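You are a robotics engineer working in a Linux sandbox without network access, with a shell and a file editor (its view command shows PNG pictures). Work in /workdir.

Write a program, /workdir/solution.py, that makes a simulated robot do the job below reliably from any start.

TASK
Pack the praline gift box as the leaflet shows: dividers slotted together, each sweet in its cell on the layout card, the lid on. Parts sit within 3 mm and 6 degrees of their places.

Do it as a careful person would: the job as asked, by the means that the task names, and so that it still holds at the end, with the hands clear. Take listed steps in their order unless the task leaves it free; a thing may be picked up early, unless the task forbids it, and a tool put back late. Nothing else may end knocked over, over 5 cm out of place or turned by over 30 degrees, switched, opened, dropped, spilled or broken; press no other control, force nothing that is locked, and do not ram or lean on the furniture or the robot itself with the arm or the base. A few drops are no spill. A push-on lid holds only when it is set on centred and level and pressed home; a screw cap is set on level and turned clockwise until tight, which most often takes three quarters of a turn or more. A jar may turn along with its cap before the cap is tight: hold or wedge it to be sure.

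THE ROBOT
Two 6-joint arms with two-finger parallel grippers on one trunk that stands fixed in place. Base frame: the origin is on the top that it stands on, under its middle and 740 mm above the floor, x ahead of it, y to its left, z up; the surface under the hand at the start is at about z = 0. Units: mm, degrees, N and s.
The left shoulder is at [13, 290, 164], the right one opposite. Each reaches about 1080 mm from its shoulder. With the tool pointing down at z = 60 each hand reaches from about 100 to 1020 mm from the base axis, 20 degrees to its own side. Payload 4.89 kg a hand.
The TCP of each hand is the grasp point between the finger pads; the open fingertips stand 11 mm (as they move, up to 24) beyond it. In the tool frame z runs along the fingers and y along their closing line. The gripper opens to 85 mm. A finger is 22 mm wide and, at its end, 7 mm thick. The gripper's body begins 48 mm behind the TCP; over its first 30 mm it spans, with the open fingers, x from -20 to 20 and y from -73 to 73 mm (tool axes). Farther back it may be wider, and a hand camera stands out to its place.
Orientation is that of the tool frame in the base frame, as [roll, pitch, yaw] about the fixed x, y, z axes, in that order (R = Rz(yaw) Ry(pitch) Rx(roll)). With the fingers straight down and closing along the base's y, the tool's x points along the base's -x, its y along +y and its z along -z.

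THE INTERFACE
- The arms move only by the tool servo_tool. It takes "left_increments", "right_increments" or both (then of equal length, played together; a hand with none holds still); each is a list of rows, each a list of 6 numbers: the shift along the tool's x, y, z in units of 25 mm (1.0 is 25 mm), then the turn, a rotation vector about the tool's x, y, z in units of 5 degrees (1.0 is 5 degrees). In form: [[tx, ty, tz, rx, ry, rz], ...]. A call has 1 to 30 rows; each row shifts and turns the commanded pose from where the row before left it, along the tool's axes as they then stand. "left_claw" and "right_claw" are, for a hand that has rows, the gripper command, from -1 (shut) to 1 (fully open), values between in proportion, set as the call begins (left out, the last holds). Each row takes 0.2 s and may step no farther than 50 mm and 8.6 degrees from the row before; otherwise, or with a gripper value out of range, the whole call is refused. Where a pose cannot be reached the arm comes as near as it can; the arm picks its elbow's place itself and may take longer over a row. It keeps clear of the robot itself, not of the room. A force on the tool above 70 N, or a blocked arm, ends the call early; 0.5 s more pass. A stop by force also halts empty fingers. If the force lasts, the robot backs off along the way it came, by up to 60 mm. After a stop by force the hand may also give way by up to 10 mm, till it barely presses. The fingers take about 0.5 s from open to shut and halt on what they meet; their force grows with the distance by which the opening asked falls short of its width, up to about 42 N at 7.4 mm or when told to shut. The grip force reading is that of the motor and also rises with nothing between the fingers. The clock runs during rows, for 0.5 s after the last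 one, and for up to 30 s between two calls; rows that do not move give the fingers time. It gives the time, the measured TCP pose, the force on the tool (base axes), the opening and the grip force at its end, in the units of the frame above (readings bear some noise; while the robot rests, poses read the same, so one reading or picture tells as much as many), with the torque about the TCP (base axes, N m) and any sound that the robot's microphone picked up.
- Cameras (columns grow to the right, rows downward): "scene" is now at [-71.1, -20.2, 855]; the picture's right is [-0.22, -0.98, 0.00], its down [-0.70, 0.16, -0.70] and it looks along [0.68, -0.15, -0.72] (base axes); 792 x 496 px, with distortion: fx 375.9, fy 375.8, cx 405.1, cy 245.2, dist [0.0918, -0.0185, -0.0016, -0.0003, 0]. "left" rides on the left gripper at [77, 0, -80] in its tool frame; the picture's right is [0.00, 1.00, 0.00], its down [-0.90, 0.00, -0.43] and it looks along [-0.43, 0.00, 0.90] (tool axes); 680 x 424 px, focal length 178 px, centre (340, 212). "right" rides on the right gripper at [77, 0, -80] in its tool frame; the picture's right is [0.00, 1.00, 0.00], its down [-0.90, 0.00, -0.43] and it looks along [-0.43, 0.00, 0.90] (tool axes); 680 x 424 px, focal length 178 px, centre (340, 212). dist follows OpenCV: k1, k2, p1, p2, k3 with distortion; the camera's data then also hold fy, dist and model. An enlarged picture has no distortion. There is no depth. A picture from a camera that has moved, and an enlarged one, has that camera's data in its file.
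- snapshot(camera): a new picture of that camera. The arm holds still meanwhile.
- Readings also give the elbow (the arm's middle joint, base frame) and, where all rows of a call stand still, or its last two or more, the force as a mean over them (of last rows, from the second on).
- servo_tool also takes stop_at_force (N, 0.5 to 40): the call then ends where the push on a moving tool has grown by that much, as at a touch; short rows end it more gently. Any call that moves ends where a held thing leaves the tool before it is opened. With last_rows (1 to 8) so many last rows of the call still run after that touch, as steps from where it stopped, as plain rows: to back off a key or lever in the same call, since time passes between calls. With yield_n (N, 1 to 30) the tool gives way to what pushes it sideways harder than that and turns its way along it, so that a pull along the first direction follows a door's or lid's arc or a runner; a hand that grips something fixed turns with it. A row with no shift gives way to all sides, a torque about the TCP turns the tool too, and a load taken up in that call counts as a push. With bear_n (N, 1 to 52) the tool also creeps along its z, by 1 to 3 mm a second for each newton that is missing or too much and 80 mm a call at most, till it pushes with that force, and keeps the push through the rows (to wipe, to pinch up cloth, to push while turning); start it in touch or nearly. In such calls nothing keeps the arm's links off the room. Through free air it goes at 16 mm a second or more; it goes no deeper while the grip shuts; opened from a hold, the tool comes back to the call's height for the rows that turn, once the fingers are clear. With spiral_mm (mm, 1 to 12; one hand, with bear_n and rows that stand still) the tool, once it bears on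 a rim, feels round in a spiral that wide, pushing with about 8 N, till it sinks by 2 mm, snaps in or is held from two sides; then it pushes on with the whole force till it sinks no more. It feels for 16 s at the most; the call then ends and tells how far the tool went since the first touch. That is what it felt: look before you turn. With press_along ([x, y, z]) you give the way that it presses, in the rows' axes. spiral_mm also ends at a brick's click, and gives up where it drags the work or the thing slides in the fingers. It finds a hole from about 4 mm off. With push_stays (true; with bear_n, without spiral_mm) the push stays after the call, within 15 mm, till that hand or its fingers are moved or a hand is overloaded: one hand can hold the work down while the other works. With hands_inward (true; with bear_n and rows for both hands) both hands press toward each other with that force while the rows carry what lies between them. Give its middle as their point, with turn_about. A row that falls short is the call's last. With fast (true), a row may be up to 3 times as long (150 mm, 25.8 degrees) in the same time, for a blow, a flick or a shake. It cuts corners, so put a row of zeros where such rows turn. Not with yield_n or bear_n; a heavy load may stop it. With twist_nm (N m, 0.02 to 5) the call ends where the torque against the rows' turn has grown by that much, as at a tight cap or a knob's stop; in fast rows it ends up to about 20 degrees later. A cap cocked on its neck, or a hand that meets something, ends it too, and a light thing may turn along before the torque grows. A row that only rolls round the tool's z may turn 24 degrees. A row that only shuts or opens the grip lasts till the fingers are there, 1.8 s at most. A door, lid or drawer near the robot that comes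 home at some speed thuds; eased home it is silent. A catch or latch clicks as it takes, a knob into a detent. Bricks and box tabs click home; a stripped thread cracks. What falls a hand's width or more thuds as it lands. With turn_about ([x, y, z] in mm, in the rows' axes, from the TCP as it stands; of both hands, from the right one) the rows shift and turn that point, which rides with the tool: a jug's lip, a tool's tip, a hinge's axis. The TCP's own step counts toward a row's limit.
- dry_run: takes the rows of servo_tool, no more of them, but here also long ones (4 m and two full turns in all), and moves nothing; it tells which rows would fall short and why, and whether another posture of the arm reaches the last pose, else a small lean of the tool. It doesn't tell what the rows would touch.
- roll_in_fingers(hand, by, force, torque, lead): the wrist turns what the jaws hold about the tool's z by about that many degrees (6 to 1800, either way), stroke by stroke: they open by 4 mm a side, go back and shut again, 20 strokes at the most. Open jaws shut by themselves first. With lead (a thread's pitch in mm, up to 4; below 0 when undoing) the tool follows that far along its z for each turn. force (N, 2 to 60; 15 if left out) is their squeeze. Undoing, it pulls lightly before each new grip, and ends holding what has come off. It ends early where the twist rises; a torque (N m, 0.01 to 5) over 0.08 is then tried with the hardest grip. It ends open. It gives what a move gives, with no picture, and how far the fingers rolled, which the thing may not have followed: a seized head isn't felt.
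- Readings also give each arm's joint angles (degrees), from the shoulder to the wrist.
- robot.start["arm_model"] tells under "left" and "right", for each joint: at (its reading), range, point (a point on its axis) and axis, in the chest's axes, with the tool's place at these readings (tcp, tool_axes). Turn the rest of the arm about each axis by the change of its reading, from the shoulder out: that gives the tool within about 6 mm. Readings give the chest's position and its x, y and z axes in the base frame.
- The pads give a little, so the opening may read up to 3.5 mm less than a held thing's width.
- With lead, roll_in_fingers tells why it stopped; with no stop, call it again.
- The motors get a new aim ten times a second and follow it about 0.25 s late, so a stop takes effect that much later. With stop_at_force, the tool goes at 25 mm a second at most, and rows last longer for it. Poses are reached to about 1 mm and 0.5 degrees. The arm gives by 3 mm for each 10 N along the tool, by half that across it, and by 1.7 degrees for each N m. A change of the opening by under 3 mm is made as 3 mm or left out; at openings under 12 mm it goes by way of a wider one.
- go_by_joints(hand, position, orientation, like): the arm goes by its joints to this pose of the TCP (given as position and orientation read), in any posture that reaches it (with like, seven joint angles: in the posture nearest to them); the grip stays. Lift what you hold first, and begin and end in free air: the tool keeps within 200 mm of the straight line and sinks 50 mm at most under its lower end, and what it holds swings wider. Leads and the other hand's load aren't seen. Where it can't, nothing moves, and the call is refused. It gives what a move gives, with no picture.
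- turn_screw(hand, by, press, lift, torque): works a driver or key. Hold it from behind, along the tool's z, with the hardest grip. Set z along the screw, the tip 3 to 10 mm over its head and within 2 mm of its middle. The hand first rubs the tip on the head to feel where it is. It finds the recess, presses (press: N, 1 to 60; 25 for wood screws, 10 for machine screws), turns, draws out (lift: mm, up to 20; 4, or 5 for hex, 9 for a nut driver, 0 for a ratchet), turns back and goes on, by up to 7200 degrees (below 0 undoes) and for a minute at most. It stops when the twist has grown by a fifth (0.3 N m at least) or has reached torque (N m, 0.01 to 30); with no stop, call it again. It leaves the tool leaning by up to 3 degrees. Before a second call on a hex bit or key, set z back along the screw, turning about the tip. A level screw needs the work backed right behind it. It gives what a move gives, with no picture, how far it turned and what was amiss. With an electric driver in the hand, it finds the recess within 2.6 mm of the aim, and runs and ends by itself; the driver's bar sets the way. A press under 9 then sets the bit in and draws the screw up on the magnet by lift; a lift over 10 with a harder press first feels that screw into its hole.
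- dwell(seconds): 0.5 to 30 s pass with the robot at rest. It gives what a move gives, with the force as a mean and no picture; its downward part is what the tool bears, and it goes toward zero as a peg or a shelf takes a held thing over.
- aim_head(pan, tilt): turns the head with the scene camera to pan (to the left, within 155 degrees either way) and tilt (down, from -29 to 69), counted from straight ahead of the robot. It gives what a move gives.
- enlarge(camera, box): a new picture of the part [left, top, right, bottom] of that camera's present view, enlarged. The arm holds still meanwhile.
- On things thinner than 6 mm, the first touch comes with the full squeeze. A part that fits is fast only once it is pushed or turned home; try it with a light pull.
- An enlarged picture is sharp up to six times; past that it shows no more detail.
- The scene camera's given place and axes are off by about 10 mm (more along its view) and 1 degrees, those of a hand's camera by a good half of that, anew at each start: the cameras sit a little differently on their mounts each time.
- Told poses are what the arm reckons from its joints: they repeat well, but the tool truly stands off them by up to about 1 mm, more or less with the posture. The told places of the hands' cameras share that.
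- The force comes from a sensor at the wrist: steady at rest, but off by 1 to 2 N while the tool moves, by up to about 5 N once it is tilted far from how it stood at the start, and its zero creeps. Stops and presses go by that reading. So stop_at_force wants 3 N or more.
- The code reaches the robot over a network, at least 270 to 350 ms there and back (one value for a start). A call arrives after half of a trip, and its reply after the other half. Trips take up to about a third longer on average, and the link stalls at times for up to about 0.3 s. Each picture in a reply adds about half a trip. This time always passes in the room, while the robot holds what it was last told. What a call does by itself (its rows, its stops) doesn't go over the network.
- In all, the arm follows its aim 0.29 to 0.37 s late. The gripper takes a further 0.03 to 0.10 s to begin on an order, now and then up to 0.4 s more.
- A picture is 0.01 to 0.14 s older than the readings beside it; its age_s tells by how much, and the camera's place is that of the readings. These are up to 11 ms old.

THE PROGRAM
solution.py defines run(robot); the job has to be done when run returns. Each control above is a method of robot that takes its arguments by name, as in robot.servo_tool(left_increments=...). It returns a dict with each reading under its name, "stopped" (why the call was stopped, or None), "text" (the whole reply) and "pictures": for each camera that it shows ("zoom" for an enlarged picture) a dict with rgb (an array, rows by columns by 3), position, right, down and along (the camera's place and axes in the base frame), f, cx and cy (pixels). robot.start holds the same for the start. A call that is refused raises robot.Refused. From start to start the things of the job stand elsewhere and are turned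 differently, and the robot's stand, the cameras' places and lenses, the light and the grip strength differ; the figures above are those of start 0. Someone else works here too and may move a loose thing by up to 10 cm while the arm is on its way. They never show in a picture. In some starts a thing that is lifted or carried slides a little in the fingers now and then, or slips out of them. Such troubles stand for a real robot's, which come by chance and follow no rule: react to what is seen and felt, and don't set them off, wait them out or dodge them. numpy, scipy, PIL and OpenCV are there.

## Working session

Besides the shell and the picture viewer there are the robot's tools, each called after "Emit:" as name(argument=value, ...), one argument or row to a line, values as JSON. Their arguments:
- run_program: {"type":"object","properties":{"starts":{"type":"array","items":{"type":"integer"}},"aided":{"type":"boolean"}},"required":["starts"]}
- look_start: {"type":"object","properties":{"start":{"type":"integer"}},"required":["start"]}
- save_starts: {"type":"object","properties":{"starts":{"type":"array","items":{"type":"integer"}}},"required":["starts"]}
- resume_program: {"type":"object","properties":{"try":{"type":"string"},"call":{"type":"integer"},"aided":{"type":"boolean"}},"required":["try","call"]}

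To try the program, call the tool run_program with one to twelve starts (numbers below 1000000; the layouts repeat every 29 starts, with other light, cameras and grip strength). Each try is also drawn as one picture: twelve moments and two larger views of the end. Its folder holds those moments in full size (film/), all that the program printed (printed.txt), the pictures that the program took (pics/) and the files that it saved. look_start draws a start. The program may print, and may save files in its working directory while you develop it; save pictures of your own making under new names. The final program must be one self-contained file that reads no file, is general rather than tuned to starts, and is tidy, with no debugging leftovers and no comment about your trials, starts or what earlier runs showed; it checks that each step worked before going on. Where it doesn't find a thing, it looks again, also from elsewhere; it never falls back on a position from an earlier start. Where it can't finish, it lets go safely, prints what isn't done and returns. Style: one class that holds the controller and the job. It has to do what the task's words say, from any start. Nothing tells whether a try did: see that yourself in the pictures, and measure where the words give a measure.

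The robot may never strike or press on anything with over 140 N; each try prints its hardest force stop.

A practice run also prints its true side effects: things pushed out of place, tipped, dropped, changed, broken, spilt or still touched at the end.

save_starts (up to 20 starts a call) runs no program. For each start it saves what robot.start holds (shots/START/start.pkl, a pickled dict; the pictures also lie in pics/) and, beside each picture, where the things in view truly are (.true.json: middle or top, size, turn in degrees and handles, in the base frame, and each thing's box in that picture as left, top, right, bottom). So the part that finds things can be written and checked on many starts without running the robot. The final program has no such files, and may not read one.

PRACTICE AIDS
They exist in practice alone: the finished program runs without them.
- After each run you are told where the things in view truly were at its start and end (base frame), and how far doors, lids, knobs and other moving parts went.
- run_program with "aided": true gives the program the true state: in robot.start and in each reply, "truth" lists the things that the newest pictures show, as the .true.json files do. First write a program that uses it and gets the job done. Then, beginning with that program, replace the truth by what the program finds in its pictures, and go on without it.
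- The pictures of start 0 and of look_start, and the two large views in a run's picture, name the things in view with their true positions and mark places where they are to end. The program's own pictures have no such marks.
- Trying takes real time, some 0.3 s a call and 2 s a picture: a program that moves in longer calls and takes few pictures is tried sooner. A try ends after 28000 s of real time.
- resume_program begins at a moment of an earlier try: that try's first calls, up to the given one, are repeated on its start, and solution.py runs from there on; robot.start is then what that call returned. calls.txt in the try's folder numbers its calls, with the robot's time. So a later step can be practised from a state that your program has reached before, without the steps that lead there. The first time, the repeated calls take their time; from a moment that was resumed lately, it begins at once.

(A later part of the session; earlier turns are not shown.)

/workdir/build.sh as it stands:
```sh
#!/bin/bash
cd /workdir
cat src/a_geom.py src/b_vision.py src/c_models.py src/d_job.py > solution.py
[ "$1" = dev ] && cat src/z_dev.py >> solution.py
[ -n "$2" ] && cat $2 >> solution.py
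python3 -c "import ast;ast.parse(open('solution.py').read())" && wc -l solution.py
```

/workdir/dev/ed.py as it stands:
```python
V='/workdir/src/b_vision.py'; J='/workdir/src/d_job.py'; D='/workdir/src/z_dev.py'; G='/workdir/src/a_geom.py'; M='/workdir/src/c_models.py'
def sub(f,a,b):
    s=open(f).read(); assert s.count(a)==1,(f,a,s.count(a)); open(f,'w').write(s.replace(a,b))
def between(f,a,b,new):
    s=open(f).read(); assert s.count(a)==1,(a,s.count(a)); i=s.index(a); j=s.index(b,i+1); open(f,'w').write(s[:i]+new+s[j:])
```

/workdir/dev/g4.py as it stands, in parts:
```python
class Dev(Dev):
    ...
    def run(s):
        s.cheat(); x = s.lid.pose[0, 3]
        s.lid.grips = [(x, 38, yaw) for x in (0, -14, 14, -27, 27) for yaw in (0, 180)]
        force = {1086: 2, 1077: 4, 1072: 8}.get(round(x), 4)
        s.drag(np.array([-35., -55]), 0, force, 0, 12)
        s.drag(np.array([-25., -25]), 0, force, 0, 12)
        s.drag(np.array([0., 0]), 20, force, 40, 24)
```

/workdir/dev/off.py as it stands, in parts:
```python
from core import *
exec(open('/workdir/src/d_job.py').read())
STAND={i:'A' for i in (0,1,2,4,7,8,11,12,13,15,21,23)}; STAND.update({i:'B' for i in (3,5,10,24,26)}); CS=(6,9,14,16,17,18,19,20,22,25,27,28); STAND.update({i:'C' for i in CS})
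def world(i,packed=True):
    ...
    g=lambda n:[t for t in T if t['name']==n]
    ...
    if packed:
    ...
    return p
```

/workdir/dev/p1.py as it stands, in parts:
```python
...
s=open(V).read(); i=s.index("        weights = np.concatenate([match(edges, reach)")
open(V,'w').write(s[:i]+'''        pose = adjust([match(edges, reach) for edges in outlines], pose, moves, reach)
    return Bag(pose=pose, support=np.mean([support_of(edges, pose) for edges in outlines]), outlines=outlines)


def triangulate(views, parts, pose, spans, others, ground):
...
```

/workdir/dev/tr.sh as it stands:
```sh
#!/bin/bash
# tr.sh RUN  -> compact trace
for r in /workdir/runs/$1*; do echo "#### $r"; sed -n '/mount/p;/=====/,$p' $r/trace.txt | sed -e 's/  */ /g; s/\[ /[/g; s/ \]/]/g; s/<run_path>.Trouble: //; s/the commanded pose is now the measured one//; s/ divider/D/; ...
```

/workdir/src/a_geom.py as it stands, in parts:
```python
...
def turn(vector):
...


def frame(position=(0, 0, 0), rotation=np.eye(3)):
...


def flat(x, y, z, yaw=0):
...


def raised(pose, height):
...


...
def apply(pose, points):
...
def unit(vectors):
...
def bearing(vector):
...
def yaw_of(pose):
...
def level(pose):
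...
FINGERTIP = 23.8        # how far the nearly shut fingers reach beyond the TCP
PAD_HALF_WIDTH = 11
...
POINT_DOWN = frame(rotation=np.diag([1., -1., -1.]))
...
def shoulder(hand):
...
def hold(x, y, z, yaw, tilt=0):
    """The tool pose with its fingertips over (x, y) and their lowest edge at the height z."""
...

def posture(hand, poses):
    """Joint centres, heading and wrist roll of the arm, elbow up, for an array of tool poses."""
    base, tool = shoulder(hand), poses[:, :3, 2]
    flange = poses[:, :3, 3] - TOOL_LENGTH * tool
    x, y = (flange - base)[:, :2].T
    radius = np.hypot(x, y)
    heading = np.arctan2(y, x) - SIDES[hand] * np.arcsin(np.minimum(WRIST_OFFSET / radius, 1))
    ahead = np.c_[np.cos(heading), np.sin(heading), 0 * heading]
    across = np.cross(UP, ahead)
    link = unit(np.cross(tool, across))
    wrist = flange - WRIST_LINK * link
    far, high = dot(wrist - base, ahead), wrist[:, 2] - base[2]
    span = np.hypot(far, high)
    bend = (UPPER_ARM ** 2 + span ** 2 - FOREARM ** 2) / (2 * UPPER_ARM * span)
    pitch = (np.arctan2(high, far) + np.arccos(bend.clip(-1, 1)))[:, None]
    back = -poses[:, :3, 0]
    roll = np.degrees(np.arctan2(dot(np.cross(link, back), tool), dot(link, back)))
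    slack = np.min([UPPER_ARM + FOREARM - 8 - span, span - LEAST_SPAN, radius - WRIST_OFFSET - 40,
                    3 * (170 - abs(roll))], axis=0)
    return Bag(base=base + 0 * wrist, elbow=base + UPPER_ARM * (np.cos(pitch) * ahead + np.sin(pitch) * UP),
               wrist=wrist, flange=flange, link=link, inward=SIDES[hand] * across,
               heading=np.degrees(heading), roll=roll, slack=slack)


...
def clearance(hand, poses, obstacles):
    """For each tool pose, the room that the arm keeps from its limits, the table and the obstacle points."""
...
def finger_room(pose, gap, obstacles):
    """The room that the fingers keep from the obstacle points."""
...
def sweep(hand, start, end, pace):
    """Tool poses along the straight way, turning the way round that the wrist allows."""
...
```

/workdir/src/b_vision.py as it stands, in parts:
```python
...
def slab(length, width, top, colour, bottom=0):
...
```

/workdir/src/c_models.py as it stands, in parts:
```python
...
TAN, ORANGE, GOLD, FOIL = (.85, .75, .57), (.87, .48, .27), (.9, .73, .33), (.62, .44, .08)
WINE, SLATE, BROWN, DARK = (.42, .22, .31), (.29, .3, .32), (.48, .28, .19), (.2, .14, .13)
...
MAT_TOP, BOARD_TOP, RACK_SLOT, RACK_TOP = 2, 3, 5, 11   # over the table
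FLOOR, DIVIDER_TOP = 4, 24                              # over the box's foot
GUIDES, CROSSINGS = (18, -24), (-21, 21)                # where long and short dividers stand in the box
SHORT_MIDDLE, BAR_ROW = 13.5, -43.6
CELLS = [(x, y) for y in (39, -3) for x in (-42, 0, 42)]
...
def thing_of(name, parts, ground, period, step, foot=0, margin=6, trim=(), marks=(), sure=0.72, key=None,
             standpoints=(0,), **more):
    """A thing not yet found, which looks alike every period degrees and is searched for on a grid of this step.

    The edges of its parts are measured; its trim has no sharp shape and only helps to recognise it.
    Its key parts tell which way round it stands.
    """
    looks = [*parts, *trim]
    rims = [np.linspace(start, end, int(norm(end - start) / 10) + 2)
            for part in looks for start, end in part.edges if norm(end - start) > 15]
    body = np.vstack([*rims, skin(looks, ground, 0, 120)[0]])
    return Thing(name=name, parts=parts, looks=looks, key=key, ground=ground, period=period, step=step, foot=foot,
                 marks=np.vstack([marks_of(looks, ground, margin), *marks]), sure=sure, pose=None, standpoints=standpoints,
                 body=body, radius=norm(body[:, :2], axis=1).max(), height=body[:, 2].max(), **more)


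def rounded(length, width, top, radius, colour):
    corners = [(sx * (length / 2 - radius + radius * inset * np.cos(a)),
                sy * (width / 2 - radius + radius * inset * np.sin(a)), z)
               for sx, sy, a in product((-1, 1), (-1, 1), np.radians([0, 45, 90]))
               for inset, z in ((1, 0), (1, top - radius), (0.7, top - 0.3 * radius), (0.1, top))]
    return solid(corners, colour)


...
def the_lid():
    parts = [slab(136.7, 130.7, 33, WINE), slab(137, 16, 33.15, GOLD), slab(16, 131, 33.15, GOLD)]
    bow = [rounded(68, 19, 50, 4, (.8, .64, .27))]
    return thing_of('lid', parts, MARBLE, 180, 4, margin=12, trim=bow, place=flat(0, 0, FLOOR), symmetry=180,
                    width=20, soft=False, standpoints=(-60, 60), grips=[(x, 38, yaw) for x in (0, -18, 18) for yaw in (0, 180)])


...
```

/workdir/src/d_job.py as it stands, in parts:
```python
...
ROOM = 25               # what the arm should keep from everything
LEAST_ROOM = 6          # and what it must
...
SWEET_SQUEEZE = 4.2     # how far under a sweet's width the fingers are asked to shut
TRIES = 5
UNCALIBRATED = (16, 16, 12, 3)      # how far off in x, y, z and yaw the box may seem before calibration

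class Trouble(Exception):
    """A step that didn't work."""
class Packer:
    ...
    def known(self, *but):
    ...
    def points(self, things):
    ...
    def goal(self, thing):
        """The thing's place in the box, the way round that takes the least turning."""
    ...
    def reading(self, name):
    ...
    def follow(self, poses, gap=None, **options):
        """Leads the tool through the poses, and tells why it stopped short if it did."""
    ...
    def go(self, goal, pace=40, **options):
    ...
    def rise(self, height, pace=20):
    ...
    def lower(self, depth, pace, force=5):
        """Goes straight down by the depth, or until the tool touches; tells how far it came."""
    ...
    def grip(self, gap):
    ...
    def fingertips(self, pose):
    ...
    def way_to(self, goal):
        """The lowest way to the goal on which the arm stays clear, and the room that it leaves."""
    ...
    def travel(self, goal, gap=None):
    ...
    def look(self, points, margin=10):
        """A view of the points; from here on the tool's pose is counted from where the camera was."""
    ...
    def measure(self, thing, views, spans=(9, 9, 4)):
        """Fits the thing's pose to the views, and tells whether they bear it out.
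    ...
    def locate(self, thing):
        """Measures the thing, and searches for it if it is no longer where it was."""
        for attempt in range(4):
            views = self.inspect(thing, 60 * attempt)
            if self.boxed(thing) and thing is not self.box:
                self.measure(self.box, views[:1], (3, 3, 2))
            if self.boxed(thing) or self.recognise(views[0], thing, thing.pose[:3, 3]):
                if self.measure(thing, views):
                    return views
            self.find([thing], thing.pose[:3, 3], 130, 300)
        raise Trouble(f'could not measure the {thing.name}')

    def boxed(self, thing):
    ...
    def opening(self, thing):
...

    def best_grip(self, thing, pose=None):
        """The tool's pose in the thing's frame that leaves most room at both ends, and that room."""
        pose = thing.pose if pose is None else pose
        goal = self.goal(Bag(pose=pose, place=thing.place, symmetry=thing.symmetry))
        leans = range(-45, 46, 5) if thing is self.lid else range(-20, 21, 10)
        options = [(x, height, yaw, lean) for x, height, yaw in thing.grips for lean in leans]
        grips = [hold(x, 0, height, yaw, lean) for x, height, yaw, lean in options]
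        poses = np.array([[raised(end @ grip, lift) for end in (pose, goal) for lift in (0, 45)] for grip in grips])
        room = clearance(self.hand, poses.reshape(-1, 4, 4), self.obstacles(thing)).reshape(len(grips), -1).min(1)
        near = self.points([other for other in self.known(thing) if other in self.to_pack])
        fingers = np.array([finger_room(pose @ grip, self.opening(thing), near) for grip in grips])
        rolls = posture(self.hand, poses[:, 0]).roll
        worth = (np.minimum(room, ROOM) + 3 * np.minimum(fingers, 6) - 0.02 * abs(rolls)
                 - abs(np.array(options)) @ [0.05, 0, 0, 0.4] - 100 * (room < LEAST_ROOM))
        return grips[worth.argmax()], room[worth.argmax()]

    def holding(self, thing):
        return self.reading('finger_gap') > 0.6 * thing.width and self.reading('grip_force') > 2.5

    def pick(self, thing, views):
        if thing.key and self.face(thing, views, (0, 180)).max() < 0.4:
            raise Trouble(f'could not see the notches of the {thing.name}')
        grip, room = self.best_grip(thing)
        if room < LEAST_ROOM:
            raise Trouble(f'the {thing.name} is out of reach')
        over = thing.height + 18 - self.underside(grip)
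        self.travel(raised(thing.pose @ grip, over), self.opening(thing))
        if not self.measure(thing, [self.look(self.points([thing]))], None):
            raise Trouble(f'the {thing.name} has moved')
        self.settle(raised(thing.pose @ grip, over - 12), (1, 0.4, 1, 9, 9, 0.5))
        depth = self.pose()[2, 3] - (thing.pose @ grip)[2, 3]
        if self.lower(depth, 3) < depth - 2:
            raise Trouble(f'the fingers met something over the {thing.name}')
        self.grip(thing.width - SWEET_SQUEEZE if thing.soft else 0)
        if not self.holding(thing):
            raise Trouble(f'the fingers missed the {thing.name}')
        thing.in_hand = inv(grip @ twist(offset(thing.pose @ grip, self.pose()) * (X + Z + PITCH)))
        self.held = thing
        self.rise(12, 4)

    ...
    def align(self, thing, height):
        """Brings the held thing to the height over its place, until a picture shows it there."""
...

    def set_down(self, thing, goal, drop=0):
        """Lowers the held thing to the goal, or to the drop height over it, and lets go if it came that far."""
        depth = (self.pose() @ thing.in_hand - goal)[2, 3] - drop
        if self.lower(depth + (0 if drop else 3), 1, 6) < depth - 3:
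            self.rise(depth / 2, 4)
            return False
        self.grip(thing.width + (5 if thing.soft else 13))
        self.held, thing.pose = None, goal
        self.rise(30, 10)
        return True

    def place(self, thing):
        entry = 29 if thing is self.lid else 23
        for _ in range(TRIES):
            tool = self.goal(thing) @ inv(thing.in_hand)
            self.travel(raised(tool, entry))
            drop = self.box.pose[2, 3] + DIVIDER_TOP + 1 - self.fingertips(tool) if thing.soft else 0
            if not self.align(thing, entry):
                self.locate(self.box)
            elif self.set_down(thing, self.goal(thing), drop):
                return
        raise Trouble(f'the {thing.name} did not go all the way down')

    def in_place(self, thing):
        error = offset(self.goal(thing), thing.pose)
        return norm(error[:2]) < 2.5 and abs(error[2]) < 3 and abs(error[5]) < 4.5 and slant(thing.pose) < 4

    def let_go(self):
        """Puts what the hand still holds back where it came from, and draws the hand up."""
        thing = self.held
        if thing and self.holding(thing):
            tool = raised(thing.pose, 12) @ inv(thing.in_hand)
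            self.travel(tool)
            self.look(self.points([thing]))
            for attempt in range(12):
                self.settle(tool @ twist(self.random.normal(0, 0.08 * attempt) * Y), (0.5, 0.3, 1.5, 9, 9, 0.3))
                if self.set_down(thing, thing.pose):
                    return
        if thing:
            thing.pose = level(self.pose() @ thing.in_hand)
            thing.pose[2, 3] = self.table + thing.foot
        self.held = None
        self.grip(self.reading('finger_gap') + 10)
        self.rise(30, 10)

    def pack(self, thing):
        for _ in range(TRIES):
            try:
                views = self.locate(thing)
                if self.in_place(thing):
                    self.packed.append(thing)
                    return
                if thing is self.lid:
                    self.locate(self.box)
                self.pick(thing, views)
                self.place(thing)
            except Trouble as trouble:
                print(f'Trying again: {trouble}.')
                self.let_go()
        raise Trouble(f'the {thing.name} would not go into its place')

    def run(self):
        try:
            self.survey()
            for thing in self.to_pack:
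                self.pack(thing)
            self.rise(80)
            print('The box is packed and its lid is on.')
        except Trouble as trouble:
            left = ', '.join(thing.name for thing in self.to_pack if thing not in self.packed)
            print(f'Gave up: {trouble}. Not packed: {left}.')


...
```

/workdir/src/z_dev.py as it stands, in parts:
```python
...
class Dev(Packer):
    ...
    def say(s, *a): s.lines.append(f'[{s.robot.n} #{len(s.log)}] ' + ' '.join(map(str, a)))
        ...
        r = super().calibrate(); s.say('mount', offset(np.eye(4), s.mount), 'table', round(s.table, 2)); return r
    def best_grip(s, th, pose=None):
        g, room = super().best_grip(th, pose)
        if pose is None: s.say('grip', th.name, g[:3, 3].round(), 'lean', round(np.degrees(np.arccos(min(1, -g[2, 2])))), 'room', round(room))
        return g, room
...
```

```bash
cd /workdir/dev && cat > e_d.py <<'EOF'
from ed import *
between(J,'    def best_grip(self','    def holding(self','''    def best_grip(self, thing):
        """The tool's pose in the thing's frame that leaves most room at both ends, and that room."""
        options, grips = grips_of(thing)
        poses = np.array([raised(end, lift) @ grips for end in (thing.pose, self.goal(thing)) for lift in (0, 45)])
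        room = np.min([clearance(self.hand, each, self.obstacles(thing)) for each in poses], axis=0)
        near = self.points([other for other in self.known(thing) if other in self.to_pack])
        fingers = np.array([finger_room(pose, self.opening(thing), near) for pose in poses[0]])
        worth = (np.minimum(room, ROOM) + 3 * np.minimum(fingers, 6) - 0.02 * abs(posture(self.hand, poses[0]).roll)
                 - abs(options) @ [0.15, 0, 0, 0.4] - 100 * (room < LEAST_ROOM))
        return grips[worth.argmax()], room[worth.argmax()]

    def slides(self):
        """Ways to slide the lid by a spot near its rim, each with the pose in which the lid trails after it."""
        lid, others = self.lid, self.points(self.known(self.lid))
        others = others[others[:, 2] < lid.height]

        def overlap(pose):
            return (LID_HALF - abs(apply(inv(pose), others)[:, :2])).min(1).max()

        spots = [np.r_[(LID_HALF - 11) * side, LID_TOP] for side in product((-1, 0, 1), repeat=2)]
        spots.sort(key=lambda spot: norm(apply(lid.pose, spot) - shoulder(self.hand)))
        allowed = max(overlap(lid.pose), -2)
        for spot, heading in product(spots[:3], range(0, 360, 15)):
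            pose, start, step = lid.pose, apply(lid.pose, spot), turn([0, 0, heading]) @ [15, 0, 0]
            for end in start + np.arange(1, 10)[:, None] * step:
                swing = np.degrees(np.cross(pose[:3, :3] @ spot, step)[2] / LID_TRAIL ** 2)
                pose = flat(*end, yaw_of(pose) + swing) @ frame(-spot)
                if overlap(pose) > allowed:
                    break
                yield Bag(start=start, end=end, pose=pose)

    def plan_slide(self):
        """The tool's first and last pose for the slide that brings the lid's bow best within reach."""
        obstacles, grips = self.obstacles(self.lid), grips_of(self.lid)[1]
        slides, best = list(self.slides()), Bag(worth=-np.inf)
        for slide in slides:
            room = clearance(self.hand, slide.pose @ grips[::2], obstacles).max()
            slide.worth = min(room, ROOM + 10) - 0.05 * norm(slide.end - slide.start)
        for slide in sorted(slides, key=lambda slide: -slide.worth)[:60]:
            outward = bearing(slide.start - shoulder(self.hand))
            tools = np.array([press(outward + spin, lean) for spin in range(-40, 41, 10) for lean in range(20, 51, 5)])
            room = np.min([clearance(self.hand, frame(point) @ tools, obstacles)
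                           for point in np.linspace(slide.start, slide.end, 4)], axis=0)
            slide.worth += 3 * min(room.max() - 2 * LEAST_ROOM, 0)
            if room.max() > 0 and slide.worth > best.worth:
                best, tool = slide, tools[room.argmax()]
        if best.worth == -np.inf:
            raise Trouble('the lid is out of reach')
        return frame(best.start) @ tool, frame(best.end) @ tool, best.pose

    def draw_in_lid(self):
        """Slides a lid that lies out of reach towards the arm, with the shut fingertips pressed on its top."""
        first, last, pose = self.plan_slide()
        self.travel(raised(first, 25), 0)
        if not self.measure(self.lid, [self.look(self.points([self.lid]))], None):
            raise Trouble('the lid has moved')
        self.go(raised(first, 7), 10)
        self.lower(11, 1, 3)
        way = sweep(self.hand, self.aim, frame((last - first)[:3, 3]) @ self.aim, 5)
        self.follow([self.aim] * 3 + way, bear_n=4, press_along=(-self.aim[2, :3]).tolist())
        self.aim, self.lid.pose = self.pose(), pose
        self.rise(30, 10)

''')
sub(J,"        thing.in_hand = inv(grip @","        thing.home = thing.pose if thing.home is None else thing.home\n        thing.in_hand = inv(grip @")
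between(J,'    def set_down(self','    def in_place(self','''    def set_down(self, thing, goal, drop=0):
        """Lowers the held thing to the goal, or to the drop height over it, and lets go if it came that far."""
        depth = (self.pose() @ thing.in_hand - goal)[2, 3] - drop
        left = depth - self.lower(depth + (0 if drop else 3), 1, 6)
        if thing in self.dividers and 2 < left < 9:
            left -= self.lower(left + 3, 1, FIRM_PUSH)
        if left > 3:
            self.rise(depth - left, 4)
            return False
        self.release(thing.width + (5 if thing.soft else 13), goal)
        return True

    def release(self, gap, pose):
        self.grip(gap)
        self.held.pose, self.held = pose, None
        self.rise(30, 10)

    def check_box_beside_lid(self, height):
        """Measures the box with the held lid drawn aside, as it hides the box once it is over it."""
        tool = raised(self.goal(self.lid), height) @ inv(self.lid.in_hand)
        self.travel(frame(-90 * unit(tool[:3, 0] * [1, 1, 0])) @ tool)
        if not self.measure(self.box, [self.look(self.points([self.box]))], (3, 3, 2)):
            self.locate(self.box)

    def place(self, thing):
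        entry = 29 if thing is self.lid else 23
        for _ in range(3):
            if thing is self.lid:
                self.check_box_beside_lid(entry + 10)
            tool = self.goal(thing) @ inv(thing.in_hand)
            self.travel(raised(tool, entry))
            drop = self.box.pose[2, 3] + DIVIDER_TOP + 1 - self.fingertips(tool) if thing.soft else 0
            if not self.align(thing, entry):
                self.locate(self.box)
            elif self.set_down(thing, self.goal(thing), drop):
                return
        raise Trouble(f'the {thing.name} did not go all the way down')

''')
between(J,'    def let_go(self','    def run(self','''    def let_go(self):
        """Puts what the hand still holds back where it came from, and draws the hand up.

        A divider is pressed square on the rack's top, beside its slot.
        """
        thing = self.held
        if thing is None:
            self.grip(self.reading('finger_gap') + 10)
            return self.rise(30, 10)
        upright = thing in self.dividers
        pose = thing.home @ flat(0, 10, RACK_TOP - RACK_SLOT) if upright else thing.home
        if self.holding(thing):
            self.follow(self.way_to(raised(pose, 22) @ inv(thing.in_hand)).poses)
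        if self.holding(thing):
            self.lower(25, 1, FIRM_PUSH if upright else 4)
        else:
            pose = level(self.pose() @ thing.in_hand)
            pose[2, 3] = self.table + thing.foot
        self.release(self.opening(thing), pose)

    def pack(self, thing):
        for _ in range(TRIES):
            try:
                views = self.locate(thing)
                if self.in_place(thing):
                    self.packed.append(thing)
                    return
                if thing is self.lid and self.best_grip(thing)[1] < 1.5 * LEAST_ROOM:
                    self.draw_in_lid()
                else:
                    self.pick(thing, views)
                    self.place(thing)
            except Trouble as trouble:
                print(f'Trying again: {trouble}.')
                self.let_go()
        raise Trouble(f'the {thing.name} would not go into its place')

    def check_contents(self):
        """Looks over all that is packed, and sees again to whatever seems out of place."""
        views = self.locate(self.box)
        for thing in list(self.packed):
            if not (self.measure(thing, views, (3, 3, 2)) and self.in_place(thing)):
                self.packed.remove(thing)
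                self.pack(thing)

''')
sub(J,'''            for thing in self.to_pack:
                self.pack(thing)
''','''            for thing in self.to_pack[:-1]:
                self.pack(thing)
            self.check_contents()
            self.pack(self.lid)
''')
sub(J,"if self.boxed(thing) and thing is not self.box:","if self.boxed(thing) and thing not in (self.box, self.lid):")
sub(J,"TRIES = 5\n","FIRM_PUSH = 13\nTRIES = 8\n")
sub(J,'''        if not self.holding(thing):
            raise Trouble(f'the fingers missed''','''        if not self.holding(thing):
            raise Trouble(f'the fingers missed''')
sub(G,'def posture(hand','''def press(yaw, tilt):
    """The tool pose that leans out along the yaw, with the lowest edge of its fingertips in the origin."""
    return flat(0, 0, 0, yaw) @ POINT_DOWN @ frame(rotation=turn([0, tilt, 0])) @ frame((PAD_HALF_WIDTH, 0, -FINGERTIP))


def posture(hand''')
sub(M,'def rounded(length','''def grips_of(thing):
    """The ways to hold a thing, as rows of x, height, yaw and lean, and as tool poses in its frame."""
    options = np.array([(*grip, lean) for grip in thing.grips for lean in thing.leans])
    return options, np.array([hold(x, 0, *more) for x, *more in options])


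def rounded(length''')
sub(M,"standpoints=(0,), **more):","standpoints=(0,), leans=range(-20, 21, 10), **more):")
sub(M,"sure=sure, pose=None, standpoints=standpoints,","sure=sure, pose=None, home=None,\n                 standpoints=standpoints, leans=leans,")
sub(M,"standpoints=(-60, 60), grips=[(x, 38, yaw) for x in (0, -18, 18) for yaw in (0, 180)])","standpoints=(-60, 60), leans=range(-45, 46, 5),\n                    grips=[(x, 36, yaw) for x in (0, -13, 13, -25, 25) for yaw in (0, 180)])")
sub(M,"parts = [slab(136.7, 130.7, 33, WINE), slab(137, 16, 33.15, GOLD), slab(16, 131, 33.15, GOLD)]","parts = [slab(*2 * LID_HALF, LID_TOP, WINE), slab(137, 16, 33.15, GOLD), slab(16, 131, 33.15, GOLD)]")
sub(M,"SHORT_MIDDLE, BAR_ROW","LID_HALF, LID_TOP = np.array([68.35, 65.35]), 33\nLID_TRAIL = 130                                         # the less, the faster a pulled lid swings round\nSHORT_MIDDLE, BAR_ROW")
sub(D,'''    def best_grip(s, th, pose=None):
        g, room = super().best_grip(th, pose)
        if pose is None: s.say(''','''    def plan_slide(s):
        a, b, p = super().plan_slide(); s.say('NOTE slide', (b - a)[:2, 3].round(), 'swing', round(yaw_of(p) - yaw_of(s.lid.pose))); return a, b, p
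    def best_grip(s, th):
        g, room = super().best_grip(th)
        s.say(''')
EOF
python3 e_d.py && cat > u18.py <<'EOF'
from off import *
import time
for i in CS:
    p=world(i); o=[]; t=time.time()
    for k in range(4):
        g,r=p.best_grip(p.lid); o.append(f'room {r:.0f} x{apply(g,(0,0,FINGERTIP))[0]:.0f} l{np.degrees(np.arccos(-g[2,2])):.0f}')
        if r>=9: break
        try: a,b,P=p.plan_slide()
        except Trouble as e: o.append(str(e)); break
        o.append(f'slide {(b-a)[:2,3].round()} swing {yaw_of(P)-yaw_of(p.lid.pose):.0f} dragroom {clearance("left",[a,b],p.obstacles(p.lid)).round()}'); p.lid.pose=P
    print(i,' | '.join(o),round(time.time()-t,1))
EOF
python3 u18.py
```

```text
6 room 25 x25 l35 0.1
9 room -37 x0 l45 | slide [-104.  -60.] swing 20 dragroom [5. 5.] | room 26 x25 l30 6.0
14 room -33 x25 l40 | slide [-58. -16.] swing 7 dragroom [31. 40.] | room 23 x25 l25 7.7
16 room -44 x13 l40 | slide [ -68. -117.] swing 32 dragroom [ 2. 28.] | room 19 x25 l35 5.5
17 room 1 x25 l35 | slide [-42.  42.] swing -15 dragroom [16. 44.] | room 28 x25 l25 7.1
18 room -32 x25 l40 | slide [-64. -64.] swing 16 dragroom [26. 40.] | room 25 x13 l25 5.7
19 room -41 x13 l45 | slide [-91. -53.] swing 20 dragroom [23. 24.] | room 26 x25 l20 6.9
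20 room -37 x25 l40 | slide [ -8. -29.] swing 7 dragroom [17. 20.] | room -20 x25 l40 | slide [  0. -60.] swing 15 dragroom [15. 12.] | room -5 x25 l40 | slide [-42. -42.] swing 3 dragroom [13. 12.] | room 23 x25 l30 14.4
22 room -44 x0 l30 | slide [-65. -38.] swing 13 dragroom [26. 23.] | room 27 x25 l25 5.9
25 room -40 x-13 l40 | slide [ -60. -104.] swing 29 dragroom [ 8. 10.] | room 7 x25 l35 | slide [-30. -52.] swing 12 dragroom [28. 19.] | room 31 x25 l30 9.5
27 room -9 x25 l30 | slide [19. 72.] swing -15 dragroom [23. 26.] | room 29 x25 l30 5.5
28 room -4 x25 l40 | slide [-32. -32.] swing 3 dragroom [14. 16.] | room 23 x25 l35 6.1
```

```bash
cd /workdir/dev && python3 - <<'EOF'
from ed import *
sub(J,"allowed = max(overlap(lid.pose), -2)","allowed = max(overlap(lid.pose), 0) + 2")
EOF
cd .. && ./build.sh dev
```

```text
1389 solution.py
```

Emit:
run_program(
  starts=[9,25,27,20],
  aided=true,
)

```text
start 9: the program ran to its end; ended at 1160 s after 555 calls; force stops 0; side effects: none; picture: runs/033_start9/film.png
truly, at the start (base frame, mm): gift box middle [743.0, 387.0, 11.0], turned 142.0 degrees; long divider middle [879.0, 221.0, 15.0], turned 135.0 degrees; short divider middle [941.0, 283.0, 15.0], turned 135.0 degrees; long divider middle [848.0, 190.0, 15.0], turned 135.0 degrees; short divider middle [910.0, 252.0, 15.0], turned 135.0 degrees; dark praline middle [533.0, 512.0, 16.0], turned 132.0 degrees; white praline middle [611.0, 514.0, 15.0], turned 137.0 degrees; raspberry praline middle [497.0, 559.0, 16.0], turned 132.0 degrees; pistachio praline middle [530.0, 599.0, 15.0], turned 138.0 degrees; foiled praline middle [572.0, 473.0, 16.0], turned 143.0 degrees; blueberry praline middle [561.0, 557.0, 15.0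], turned 134.0 degrees; marzipan bar middle [616.0, 585.0, 15.0], turned 135.0 degrees; ribboned lid middle [1086.0, 149.0, 26.0], turned 118.0 degrees; praline leaflet middle [460.0, 351.0, 133.0], turned 137.0 degrees; layout card middle [795.0, -9.0, 89.0], turned 155.0 degrees
truly, at the end (base frame, mm): gift box middle [743.0, 387.0, 11.0], turned 142.0 degrees; long divider middle [757.0, 406.0, 16.0], turned 142.0 degrees; short divider middle [718.0, 390.0, 16.0], turned -128.0 degrees; long divider middle [732.0, 373.0, 16.0], turned 143.0 degrees; short divider middle [751.0, 364.0, 16.0], turned -128.0 degrees; dark praline middle [752.0, 331.0, 19.0], turned 129.0 degrees; white praline middle [719.0, 357.0, 18.0], turned 142.0 degrees; raspberry praline middle [686.0, 382.0, 19.0], turned 130.0 degrees; pistachio praline middle [778.0, 364.0, 18.0], turned 136.0 degrees; foiled praline middle [745.0, 390.0, 19.0], turned 146.0 degrees; blueberry praline middle [711.0, 416.0, 18.0], turned 145.0 degrees; marzipan bar middle [616.0, 585.0, 15.0], turned 135.0 degrees; ribboned lid middle [1086.0, 149.0, 26.0], turned 118.0 degrees; praline leaflet middle [460.0, 351.0, 133.0], turned 137.0 degrees; stamp body middle [530.0, -601.0, 37.0], turned -45.0 degrees
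Trying again: could not measure the marzipan bar.
Trying again: could not measure the marzipan bar.
Trying again: could not measure the marzipan bar.
Trying again: could not measure the marzipan bar.
Trying again: could not measure the marzipan bar.
Trying again: could not measure the marzipan bar.
Trying again: could not measure the marzipan bar.
Trying again: could not measure the marzipan bar.
Gave up: the marzipan bar would not go into its place. Not packed: marzipan bar, lid.
calls 555 pics 244 cpu 174 wall 1088

start 25: the program ran to its end; ended at 1180 s after 603 calls; force stops 0; side effects: none; picture: runs/033_start25/film.png
truly, at the start (base frame, mm): gift box middle [763.0, 387.0, 11.0], turned 138.0 degrees; long divider middle [879.0, 221.0, 15.0], turned 135.0 degrees; short divider middle [941.0, 283.0, 15.0], turned 135.0 degrees; long divider middle [848.0, 190.0, 15.0], turned 135.0 degrees; short divider middle [910.0, 252.0, 15.0], turned 135.0 degrees; dark praline middle [550.0, 522.0, 16.0], turned 125.0 degrees; white praline middle [604.0, 513.0, 15.0], turned 129.0 degrees; raspberry praline middle [494.0, 546.0, 16.0], turned 135.0 degrees; pistachio praline middle [521.0, 590.0, 15.0], turned 144.0 degrees; foiled praline middle [569.0, 468.0, 16.0], turned 132.0 degrees; blueberry praline middle [588.0, 568.0, 15.0], turned 129.0 degrees; marzipan bar middle [624.0, 597.0, 15.0], turned 143.0 degrees; ribboned lid middle [1077.0, 197.0, 26.0], turned 119.0 degrees; praline leaflet middle [419.0, 373.0, 133.0], turned 135.0 degrees; layout card middle [800.0, -17.0, 89.0], turned 169.0 degrees
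truly, at the end (base frame, mm): gift box middle [763.0, 386.0, 11.0], turned 139.0 degrees; long divider middle [779.0, 405.0, 16.0], turned 139.0 degrees; short divider middle [739.0, 390.0, 16.0], turned -131.0 degrees; long divider middle [751.0, 373.0, 16.0], turned 139.0 degrees; short divider middle [770.0, 363.0, 16.0], turned -132.0 degrees; dark praline middle [769.0, 329.0, 19.0], turned 128.0 degrees; white praline middle [737.0, 357.0, 18.0], turned 139.0 degrees; raspberry praline middle [705.0, 384.0, 19.0], turned 134.0 degrees; pistachio praline middle [796.0, 361.0, 18.0], turned 147.0 degrees; foiled praline middle [766.0, 388.0, 19.0], turned 130.0 degrees; blueberry praline middle [736.0, 414.0, 18.0], turned 142.0 degrees; marzipan bar middle [792.0, 420.0, 18.0], turned 139.0 degrees; ribboned lid middle [885.0, 271.0, 38.0], turned 140.0 degrees; layout card middle [800.0, -17.0, 89.0], turned 169.0 degrees; stamp body middle [530.0, -601.0, 37.0], turned -45.0 degrees
Trying again: the lid did not go all the way down.
Trying again: the lid did not go all the way down.
Trying again: the lid did not go all the way down.
Trying again: the lid did not go all the way down.
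Trying again: the lid did not go all the way down.
Trying again: stopped in row 13 (left hand): the held thing left the tool; the commanded pose is now the measured one.
Trying again: could not measure the lid.
Gave up: the lid would not go into its place. Not packed: lid.
calls 603 pics 209 cpu 131 wall 1240

start 27: the program ran to its end; ended at 480 s after 243 calls; force stops 0; side effects: none; picture: runs/033_start27/film.png
truly, at the start (base frame, mm): gift box middle [740.0, 373.0, 11.0], turned 132.0 degrees; long divider middle [879.0, 221.0, 15.0], turned 135.0 degrees; short divider middle [941.0, 283.0, 15.0], turned 135.0 degrees; long divider middle [848.0, 190.0, 15.0], turned 135.0 degrees; short divider middle [910.0, 252.0, 15.0], turned 135.0 degrees; dark praline middle [544.0, 507.0, 16.0], turned 138.0 degrees; white praline middle [604.0, 514.0, 15.0], turned 130.0 degrees; raspberry praline middle [504.0, 557.0, 16.0], turned 139.0 degrees; pistachio praline middle [543.0, 589.0, 15.0], turned 106.0 degrees; foiled praline middle [576.0, 467.0, 16.0], turned 140.0 degrees; blueberry praline middle [577.0, 546.0, 15.0], turned 131.0 degrees; marzipan bar middle [619.0, 610.0, 15.0], turned 132.0 degrees; ribboned lid middle [1007.0, 52.0, 26.0], turned 172.0 degrees; praline leaflet middle [469.0, 347.0, 133.0], turned 137.0 degrees; layout card middle [781.0, -34.0, 89.0], turned 125.0 degrees
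truly, at the end (base frame, mm): gift box middle [741.0, 374.0, 11.0], turned 132.0 degrees; long divider middle [759.0, 390.0, 16.0], turned 131.0 degrees; short divider middle [717.0, 381.0, 16.0], turned -138.0 degrees; long divider middle [727.0, 362.0, 16.0], turned 132.0 degrees; short divider middle [744.0, 349.0, 16.0], turned -139.0 degrees; dark praline middle [740.0, 317.0, 19.0], turned 136.0 degrees; white praline middle [712.0, 348.0, 18.0], turned 132.0 degrees; raspberry praline middle [683.0, 379.0, 19.0], turned 139.0 degrees; pistachio praline middle [543.0, 589.0, 15.0], turned 106.0 degrees; foiled praline middle [576.0, 467.0, 16.0], turned 140.0 degrees; blueberry praline middle [577.0, 546.0, 15.0], turned 131.0 degrees; marzipan bar middle [619.0, 610.0, 15.0], turned 132.0 degrees; ribboned lid middle [1007.0, 52.0, 26.0], turned 172.0 degrees; stamp body middle [530.0, -601.0, 37.0], turned -45.0 degrees; praline leaflet middle [469.0, 347.0, 133.0], turned 137.0 degrees
Trying again: there is no clear place to look from.
Trying again: there is no clear place to look from.
Trying again: there is no clear place to look from.
Trying again: there is no clear place to look from.
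Trying again: there is no clear place to look from.
Trying again: there is no clear place to look from.
Trying again: there is no clear place to look from.
Trying again: there is no clear place to look from.
Gave up: the pistachio praline would not go into its place. Not packed: pistachio praline, foiled praline, blueberry praline, marzipan bar, lid.
calls 243 pics 88 cpu 74 wall 500

start 20: the program ran to its end; ended at 1051 s after 501 calls; force stops 0; side effects: gift leaflet is still touched; picture: runs/033_start20/film.png
truly, at the start (base frame, mm): gift box middle [752.0, 375.0, 11.0], turned 142.0 degrees; long divider middle [879.0, 221.0, 15.0], turned 135.0 degrees; short divider middle [941.0, 283.0, 15.0], turned 135.0 degrees; long divider middle [848.0, 190.0, 15.0], turned 135.0 degrees; short divider middle [910.0, 252.0, 15.0], turned 135.0 degrees; dark praline middle [533.0, 500.0, 16.0], turned 138.0 degrees; white praline middle [628.0, 521.0, 15.0], turned 138.0 degrees; raspberry praline middle [510.0, 552.0, 16.0], turned 122.0 degrees; pistachio praline middle [542.0, 591.0, 15.0], turned 135.0 degrees; foiled praline middle [576.0, 460.0, 16.0], turned 129.0 degrees; blueberry praline middle [575.0, 531.0, 15.0], turned 127.0 degrees; marzipan bar middle [631.0, 583.0, 15.0], turned 142.0 degrees; ribboned lid middle [1074.0, 209.0, 26.0], turned 146.0 degrees; praline leaflet middle [436.0, 357.0, 133.0], turned 128.0 degrees; layout card middle [802.0, -34.0, 89.0], turned 105.0 degrees
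truly, at the end (base frame, mm): gift box middle [753.0, 376.0, 11.0], turned 142.0 degrees; long divider middle [767.0, 395.0, 16.0], turned 142.0 degrees; short divider middle [728.0, 378.0, 16.0], turned -128.0 degrees; long divider middle [741.0, 362.0, 16.0], turned 142.0 degrees; short divider middle [761.0, 352.0, 16.0], turned -128.0 degrees; dark praline middle [761.0, 319.0, 19.0], turned 137.0 degrees; white praline middle [729.0, 345.0, 18.0], turned 142.0 degrees; raspberry praline middle [697.0, 369.0, 19.0], turned 123.0 degrees; pistachio praline middle [787.0, 351.0, 18.0], turned 133.0 degrees; foiled praline middle [754.0, 378.0, 19.0], turned 129.0 degrees; blueberry praline middle [725.0, 399.0, 18.0], turned 145.0 degrees; marzipan bar middle [780.0, 410.0, 18.0], turned 142.0 degrees; ribboned lid middle [953.0, 164.0, 35.0], turned -68.0 degrees; layout card middle [802.0, -34.0, 89.0], turned 105.0 degrees; stamp body middle [530.0, -601.0, 37.0], turned -45.0 degrees
Trying again: the lid did not go all the way down.
Trying again: the lid did not go all the way down.
Trying again: stopped in row 14 (left hand): the held thing left the tool; the commanded pose is now the measured one.
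Trying again: could not find the box.
Gave up: the arm fell short. Not packed: lid.
calls 501 pics 197 cpu 145 wall 1108
```

```bash
cd /workdir; python3 dev/sum.py 033 1 | cut -c1-230; for s in 25 20; do echo "## $s"; dev/tr.sh 033_start$s 130 | sed -n '/===== lid/,$p' | head -42; done
```

```text
033_start9 
  longD: ok[-0.4 -0. -0.2 -0.1] 
  longD: ok[-0.7 -0.5 0.2 -0.1] 
  short: jam@138(26.3>16.6) jam@139(9.7>0.3) ok[-0.3 0.5 -0.1 -0.5] 
  short: jam@174(25.7>17.9) ok[0.1 0.1 -0.1 -0.1] 
  dark: 6.7N ok[-0.5 0.1 -0.3 -0.] 
  white: 8.7N ok[0.6 -0.3 0.2 0.2] 
  raspb: 7.0N ok[-0.5 -0.7 1. -0.] 
  pista: 8.4N ok[0. -0.3 -0.5 -0.] 
  foile: 7.7N ok[-0. -0.2 -1.1 -0.] 
  blueb: 7.4N ok[0.1 0.3 0.8 -1.9] 
  marzi: LETGO@329#132(could not measure the marzipan bar) LETGO@361#148(could not measure the marzipan bar) LETGO@393#164(could not measure the marzipan bar) LETGO@425#180(could not measure the marzipan bar) LETGO@457#196(could n
033_start20 
  longD: ok[0.2 -0.4 -0. 0.] 
  longD: ok[-0.2 -0.3 0.2 -0.1] 
  short: ok[0.2 0.2 0.5 0.1] 
  short: ok[-0. -0. 0.5 0.2] 
  dark: 6.4N ok[-0.5 -0.4 -1.3 0.] 
  white: 6.8N ok[0.1 -0.7 0.3 0.4] 
  raspb: 6.7N ok[-0.8 -0.6 1. 0.] 
  pista: 6.7N ok[-0.7 -0.9 0.3 0.] 
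  foile: 4.7N ok[-0.8 -0.2 -0.8 0.] 
  blueb: 5.5N ok[-1.7 0.1 0.6 1.] 
  marzi: 7.7N ok[0.2 -0.3 0.1 0.1] ok[-0.6 -0.2 -0. -0.] ok[-0.6 -0. 0.2 0.] ok[0.1 0.3 0.5 0.] ok[-0.3 0.1 0.5 0.1] ok[-0.4 -0.5 -1.3 0.] ok[0.2 -0.6 0.3 -0.] ok[-0.3 -0.3 1. 0.] ok[-0.8 -0.9 0.3 0.] ok[-1.3 -0.8 -0.8 0.] ok[-1.5
  lid: slide [-31. -116.] swing 26@327#133 slide [-45. -78.] swing 12@338#136 jam@363(32.7>16.4) jam@374(31.6>9.1) jam@380(32.0>9.7) LETGO@381#147(the lid did not go all the way down) jam@383(25>12.9) jam@403(31.4>10.3) jam@409(32
033_start25 
  longD: jam@80(26.0>12.3) jam@87(26.4>12.1) ok[-0. -0.2 0.6 -0.2] 
  longD: ok[-0.1 -0.3 0.3 0.] 
  short: ok[0. 0.3 0. -0.2] 
  short: ok[-0.2 0.2 0.6 0.1] 
  dark: 5.4N ok[-0.2 -0.3 -0.6 0.] 
  white: 5.9N ok[-0.3 -0.5 0.2 0.4] 
  raspb: 5.3N ok[-0.3 -0.8 0.7 0.] 
  pista: 5.7N ok[-0.5 0.1 0.8 0.] 
  foile: 4.9N ok[0.7 -0.9 -1.5 -0.] 
  blueb: 4.9N ok[-0.6 0.6 0.7 -2.5] 
  marzi: 5.9N ok[-1. 0.1 0.3 -0.3] ok[-0.2 -0.1 0.6 -0.1] ok[0. -0.2 0.3 -0.] ok[0. 0.3 0. -0.] ok[-0.4 0.4 0.6 0.2] ok[-0. -0.5 -0.6 0.] ok[-0.5 -0.4 0.2 0.4] ok[-0.2 -0.7 0.7 0.] ok[-0.6 0. 0.8 0.] ok[0.1 -1.3 -1.5 0.] ok[-0.5 0
  lid: slide [-68. -117.] swing 32@344#132 jam@372(31.7>15.4) jam@380(31.9>10.7) jam@386(31.0>12.6) LETGO@387#144(the lid did not go all the way down) jam@411(32.2>9.7) jam@420(32.8>11.7) jam@428(32.0>12.9) LETGO@429#156(the lid d
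033_start27 
  longD: ok[-0.4 -0.4 -0.1 0.] 
  longD: ok[0.2 -0.2 0.4 -0.] 
  short: jam@134(25.7>19.6) ok[-0.3 0.4 0.2 0.1] 
  short: ok[0.2 -0.5 0.2 0.2] 
  dark: 7.8N ok[0.6 0.6 0. -0.] 
  white: 9.7N ok[0.2 -0.2 0.7 0.1] 
  raspb: 7.0N ok[-0.7 -0.3 0.7 0.] 
  pista: LETGO@227#88(there is no clear place to look from) LETGO@229#88(there is no clear place to look from) LETGO@231#88(there is no clear place to look from) LETGO@233#88(there is no clear place to look from) LETGO@235#88(ther
## 25
[340 #130] ===== lid
[344 #132] recog lid 0.91 err [-0.7 0.9 1.7 -0.6]
[344 #132] m lid 2 True 0.75 moved [0.3 -0. 0.6 0.6] err [-0.3 0.9 2.2 0.] slant 0.1
[344 #132] grip lid [14. 0. 62.] lean 35 room -46
[344 #132] NOTE slide [-68. -117.] swing 32
[346 #133] m lid 1 True 0.85 moved [0.4 0.3 -0. -0.] err [0.1 1.2 2.2 -0.] 
[348 #133] lower 11 -> 7.9 [1.3, 1.1, 0.8]
[355 #135] recog lid 0.90 err [-0.9 1.5 1.7 0.2]
[355 #135] m lid 2 True 0.78 moved [0.5 -0.5 0.6 -0.3] err [-0.4 1. 2.3 -0.2] slant 0.3
[355 #135] grip lid [39. 0. 62.] lean 35 room 10
[355 #135] grip lid [39. 0. 62.] lean 35 room 10
[357 #136] m lid 1 True 0.60 moved [0.5 -0.1 0. -0.] err [0.1 0.9 2.3 -0.2] 
[362 #136] lower 19.6 -> 19.8 [1.1, 1.0, -0.7]
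[363 #136] gap 0 -> 17.9 20.7
[366 #137] m box 1 True 0.85 moved [-2.9 -0.1 0. 0.3] err [-3.4 0.7 1.7 0.8] 
[368 #138] inhand 17.9 20.5 0.69 slid [0.3 -0.2 0.2 -0.3 0.3 0.] err [0.9 0.8 2.4 0.1] TILT 1
[371 #139] inhand 17.9 21.2 0.73 slid [0. 0. 0. -0. 0. -0.] err [0.1 0.2 2.4 -0.4]
[371 #139] set_down off [0. 0.4 28.7 0. -0.1 -0.2]
[372 #139] lower 31.7 -> 15.4 [1.3, 1.3, 0.0]
[375 #140] m box 1 True 0.81 moved [-3. 0. 0. 0.] err [-6.4 0.7 1.7 -0.2] 
[377 #141] inhand 17.9 20.5 0.74 slid [0.5 0.3 -0. -0.3 0.6 0.] err [0.8 0.5 1.3 -0.1]
[379 #142] inhand 17.9 20.6 0.71 slid [-0.1 -0. -0. 0. -0. -0.] err [-0.2 0.8 2.6 -0.1] TILT 1
[379 #142] set_down off [-0.2 -0.2 28.9 0. 0.3 0.1]
[380 #142] lower 31.9 -> 10.7 [1.0, 1.0, -1.1]
[383 #143] m box 1 True 0.83 moved [-3. -0. 0. 0.] err [-9.4 0.5 1.7 0.8] 
[385 #144] inhand 17.9 20.9 0.76 slid [2. 0.2 -0.4 -0.2 2.2 -0.1] err [1.5 0.7 4.6 0.1] TILT 2
[385 #144] set_down off [3.2 -0.1 28. -0.3 -2.5 0.3]
[386 #144] lower 31.0 -> 12.6 [1.1, 0.8, 0.0]
[387 #144] LET GO the lid did not go all the way down
[389 #144] lower 25 -> 23.7 [-0.5, 1.2, 1.4]
[395 #146] recog lid 0.86 err [-0.4 1. 1.7 -0.3]
[395 #146] m lid 2 True 0.84 moved [1.3 -0.9 0.9 0.4] err [0.9 0.2 2.6 0.1] slant 0.3
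[395 #146] grip lid [39. 0. 62.] lean 35 room 11
[395 #146] grip lid [39. 0. 62.] lean 35 room 11
[397 #147] m lid 1 True 0.49 moved [0.7 -0.1 -0. 0.1] err [1.6 0.1 2.6 0.2] 
[400 #147] lower 19.7 -> 19.9 [1.0, 1.4, -0.1]
[401 #147] gap 0 -> 17.9 20.9
[404 #148] m box 1 True 0.82 moved [-3. -0. 0. 0.] err [-12.4 0.5 1.7 0.9] 
[406 #149] inhand 17.9 21.0 0.69 slid [0. -0.5 1.5 0.1 0.2 0.3] err [0. 1.2 1.7 0.5]
[410 #150] inhand 17.9 21.2 0.67 slid [0. 0. -0. -0. -0. -0.] err [0.2 0.9 1.8 -0.2]
[410 #150] set_down off [-0.1 -0.3 29.2 -0.1 -0.1 -0.]
[411 #150] lower 32.2 -> 9.7 [0.7, 1.4, 0.0]
## 20
[322 #131] ===== lid
[327 #133] recog lid 0.89 err [-1.6 0.1 0.1 0.2]
[327 #133] m lid 2 True 0.85 moved [0.2 0.3 0.3 -0.2] err [-1.4 0.3 0.4 0.] slant 0.2
[327 #133] grip lid [31. 0. 62.] lean 15 room -48
[327 #133] NOTE slide [-31. -116.] swing 26
[329 #134] m lid 1 True 0.88 moved [0.2 0.1 0. -0.] err [-1.2 0.5 0.4 0.] 
[331 #134] lower 11 -> 6.3 [0.7, 0.5, 1.3]
[338 #136] recog lid 0.75 err [0. 4.2 0.1 -5.7]
[338 #136] m lid 2 True 0.88 moved [0.2 -3.4 0.3 5.7] err [-0.1 0.7 0.4 -0.] slant 0.0
[338 #136] grip lid [40. 0. 61.] lean 40 room -3
[338 #136] NOTE slide [-45. -78.] swing 12
[340 #137] m lid 1 True 0.83 moved [-0.3 0.2 0. 0.1] err [-0.4 0.9 0.4 0.] 
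[342 #137] lower 11 -> 7.1 [0.5, 0.1, 1.2]
[349 #139] recog lid 0.85 err [0.5 1.4 0.1 0.1]
[349 #139] m lid 2 True 0.84 moved [-0.8 -0.1 0.5 -0.4] err [-0.4 1.4 0.6 -0.4] slant 0.1
[349 #139] grip lid [37. 0. 62.] lean 30 room 33
[349 #139] grip lid [37. 0. 62.] lean 30 room 33
[351 #140] m lid 1 True 0.73 moved [0.2 0.1 0. -0.] err [-0.2 1.5 0.6 -0.4] 
[356 #140] lower 20.4 -> 20.3 [0.0, 1.0, 0.7]
[357 #140] gap 0 -> 18.0 27.6
[360 #141] m box 1 True 0.80 moved [-3. -0.1 0. 0.1] err [-3.6 0.4 0.1 -0.1] 
[362 #142] inhand 18.0 26.9 0.89 slid [0. -0. 0.2 -0.2 -0.1 0.1] err [-0.6 1. 0.9 -0.3]
[362 #142] set_down off [0. -0.4 29.7 -0.2 0.1 -0.2]
[363 #142] lower 32.7 -> 16.4 [0.9, 0.3, 0.7]
[366 #143] m box 1 True 0.80 moved [-2.9 -0. 0. 0.] err [-6.6 0.4 0.1 -0.1] 
[368 #144] inhand 18.0 27.8 0.92 slid [0.6 -0.1 -0. 0.1 0.7 -0.1] err [-0.8 1. 1.8 0.2] TILT 1
[373 #145] inhand 18.0 27.8 0.89 slid [-0. 0. 0. -0. -0. 0.] err [-0.2 0.6 0.7 -0.2]
[373 #145] set_down off [-0.1 0.3 28.6 -0.1 -0.1 -0.2]
[374 #145] lower 31.6 -> 9.1 [0.3, 0.0, 0.5]
[377 #146] m box 1 True 0.79 moved [-3. 0.1 0. 0.] err [-9.6 0.5 0.1 -0.] 
[379 #147] inhand 18.0 27.6 0.95 slid [0.2 0. -0.1 -0. 0.3 -0.] err [-0.3 0.4 1.2 0.3]
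[379 #147] set_down off [0.7 -0.5 29. -0.1 -0.4 0.3]
[380 #147] lower 32.0 -> 9.7 [0.4, 0.4, 1.6]
[381 #147] LET GO the lid did not go all the way down
[383 #147] lower 25 -> 12.9 [0.8, 0.8, 0.3]
[389 #149] recog lid 0.89 err [-2.5 4. 0.1 0.7] TILT 5
[389 #149] m lid 2 True 0.84 moved [4.2 -2.7 6.5 -1.] err [1.7 1.3 6.6 -0.3] TILT 5 slant 5.1
[389 #149] grip lid [37. 0. 62.] lean 30 room 24
[389 #149] grip lid [37. 0. 62.] lean 30 room 24
[391 #150] m lid 1 True 0.71 moved [0.3 0. 0. -0.] err [2. 1.3 6.7 -0.3] TILT 5 
[394 #150] lower 19.3 -> 19.1 [0.7, 0.2, 0.3]
[395 #150] gap 0 -> 18.0 28.4
```

```bash
cd /workdir && dev/tr.sh 033_start9 130 | sed -n '/===== marz/,$p' | head -10; grep -m3 "marz" runs/033_start9/trace.txt | cut -c1-150; dev/tr.sh 033_start27 130 | sed -n '/===== pist/,$p' | head -5
```

```text
[299 #116] ===== marzipan bar
[303 #118] recog marzipan bar 0.44 err [-2.9 -6.3 1. -2.8]
[305 #119] spot marzipan bar 0.73 err [-0.1 0.3 1. -0.6]; 0.55 err [9.8 0.2 1. 0.]
[306 #120] recog marzipan bar 0.75 err [-0.1 0.3 1. -0.6]
[310 #122] recog marzipan bar 0.43 err [5.8 -9.2 1. 0.5]
[312 #123] spot marzipan bar 0.73 err [-0.6 0.3 1. 0.]; 0.55 err [9.8 0.2 1. -0.6]
[313 #124] recog marzipan bar 0.75 err [-0.6 0.3 1. -0.6]
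[317 #126] recog marzipan bar 0.43 err [-1.8 -4.1 1. 0.6]
[319 #127] spot marzipan bar 0.73 err [-0.6 0.3 1. -0.6]; 0.55 err [9.7 0.3 1. -0.6]
[320 #128] recog marzipan bar 0.75 err [-0.1 0.8 1. -0.6]
[58 #38] spot marzipan bar 0.68 err [0.4 3.1 1.  0. ]; 0.60 err [10.6  3.2  1.   0. ]
[59 #39]   recog marzipan bar 0.69 err [ 0.4  2.6  1.  -0.6]
[299 #116] ===== marzipan bar
[227 #88] ===== pistachio
[227 #88] LET GO there is no clear place to look from
[229 #88] LET GO there is no clear place to look from
[231 #88] LET GO there is no clear place to look from
[233 #88] LET GO there is no clear place to look from
```

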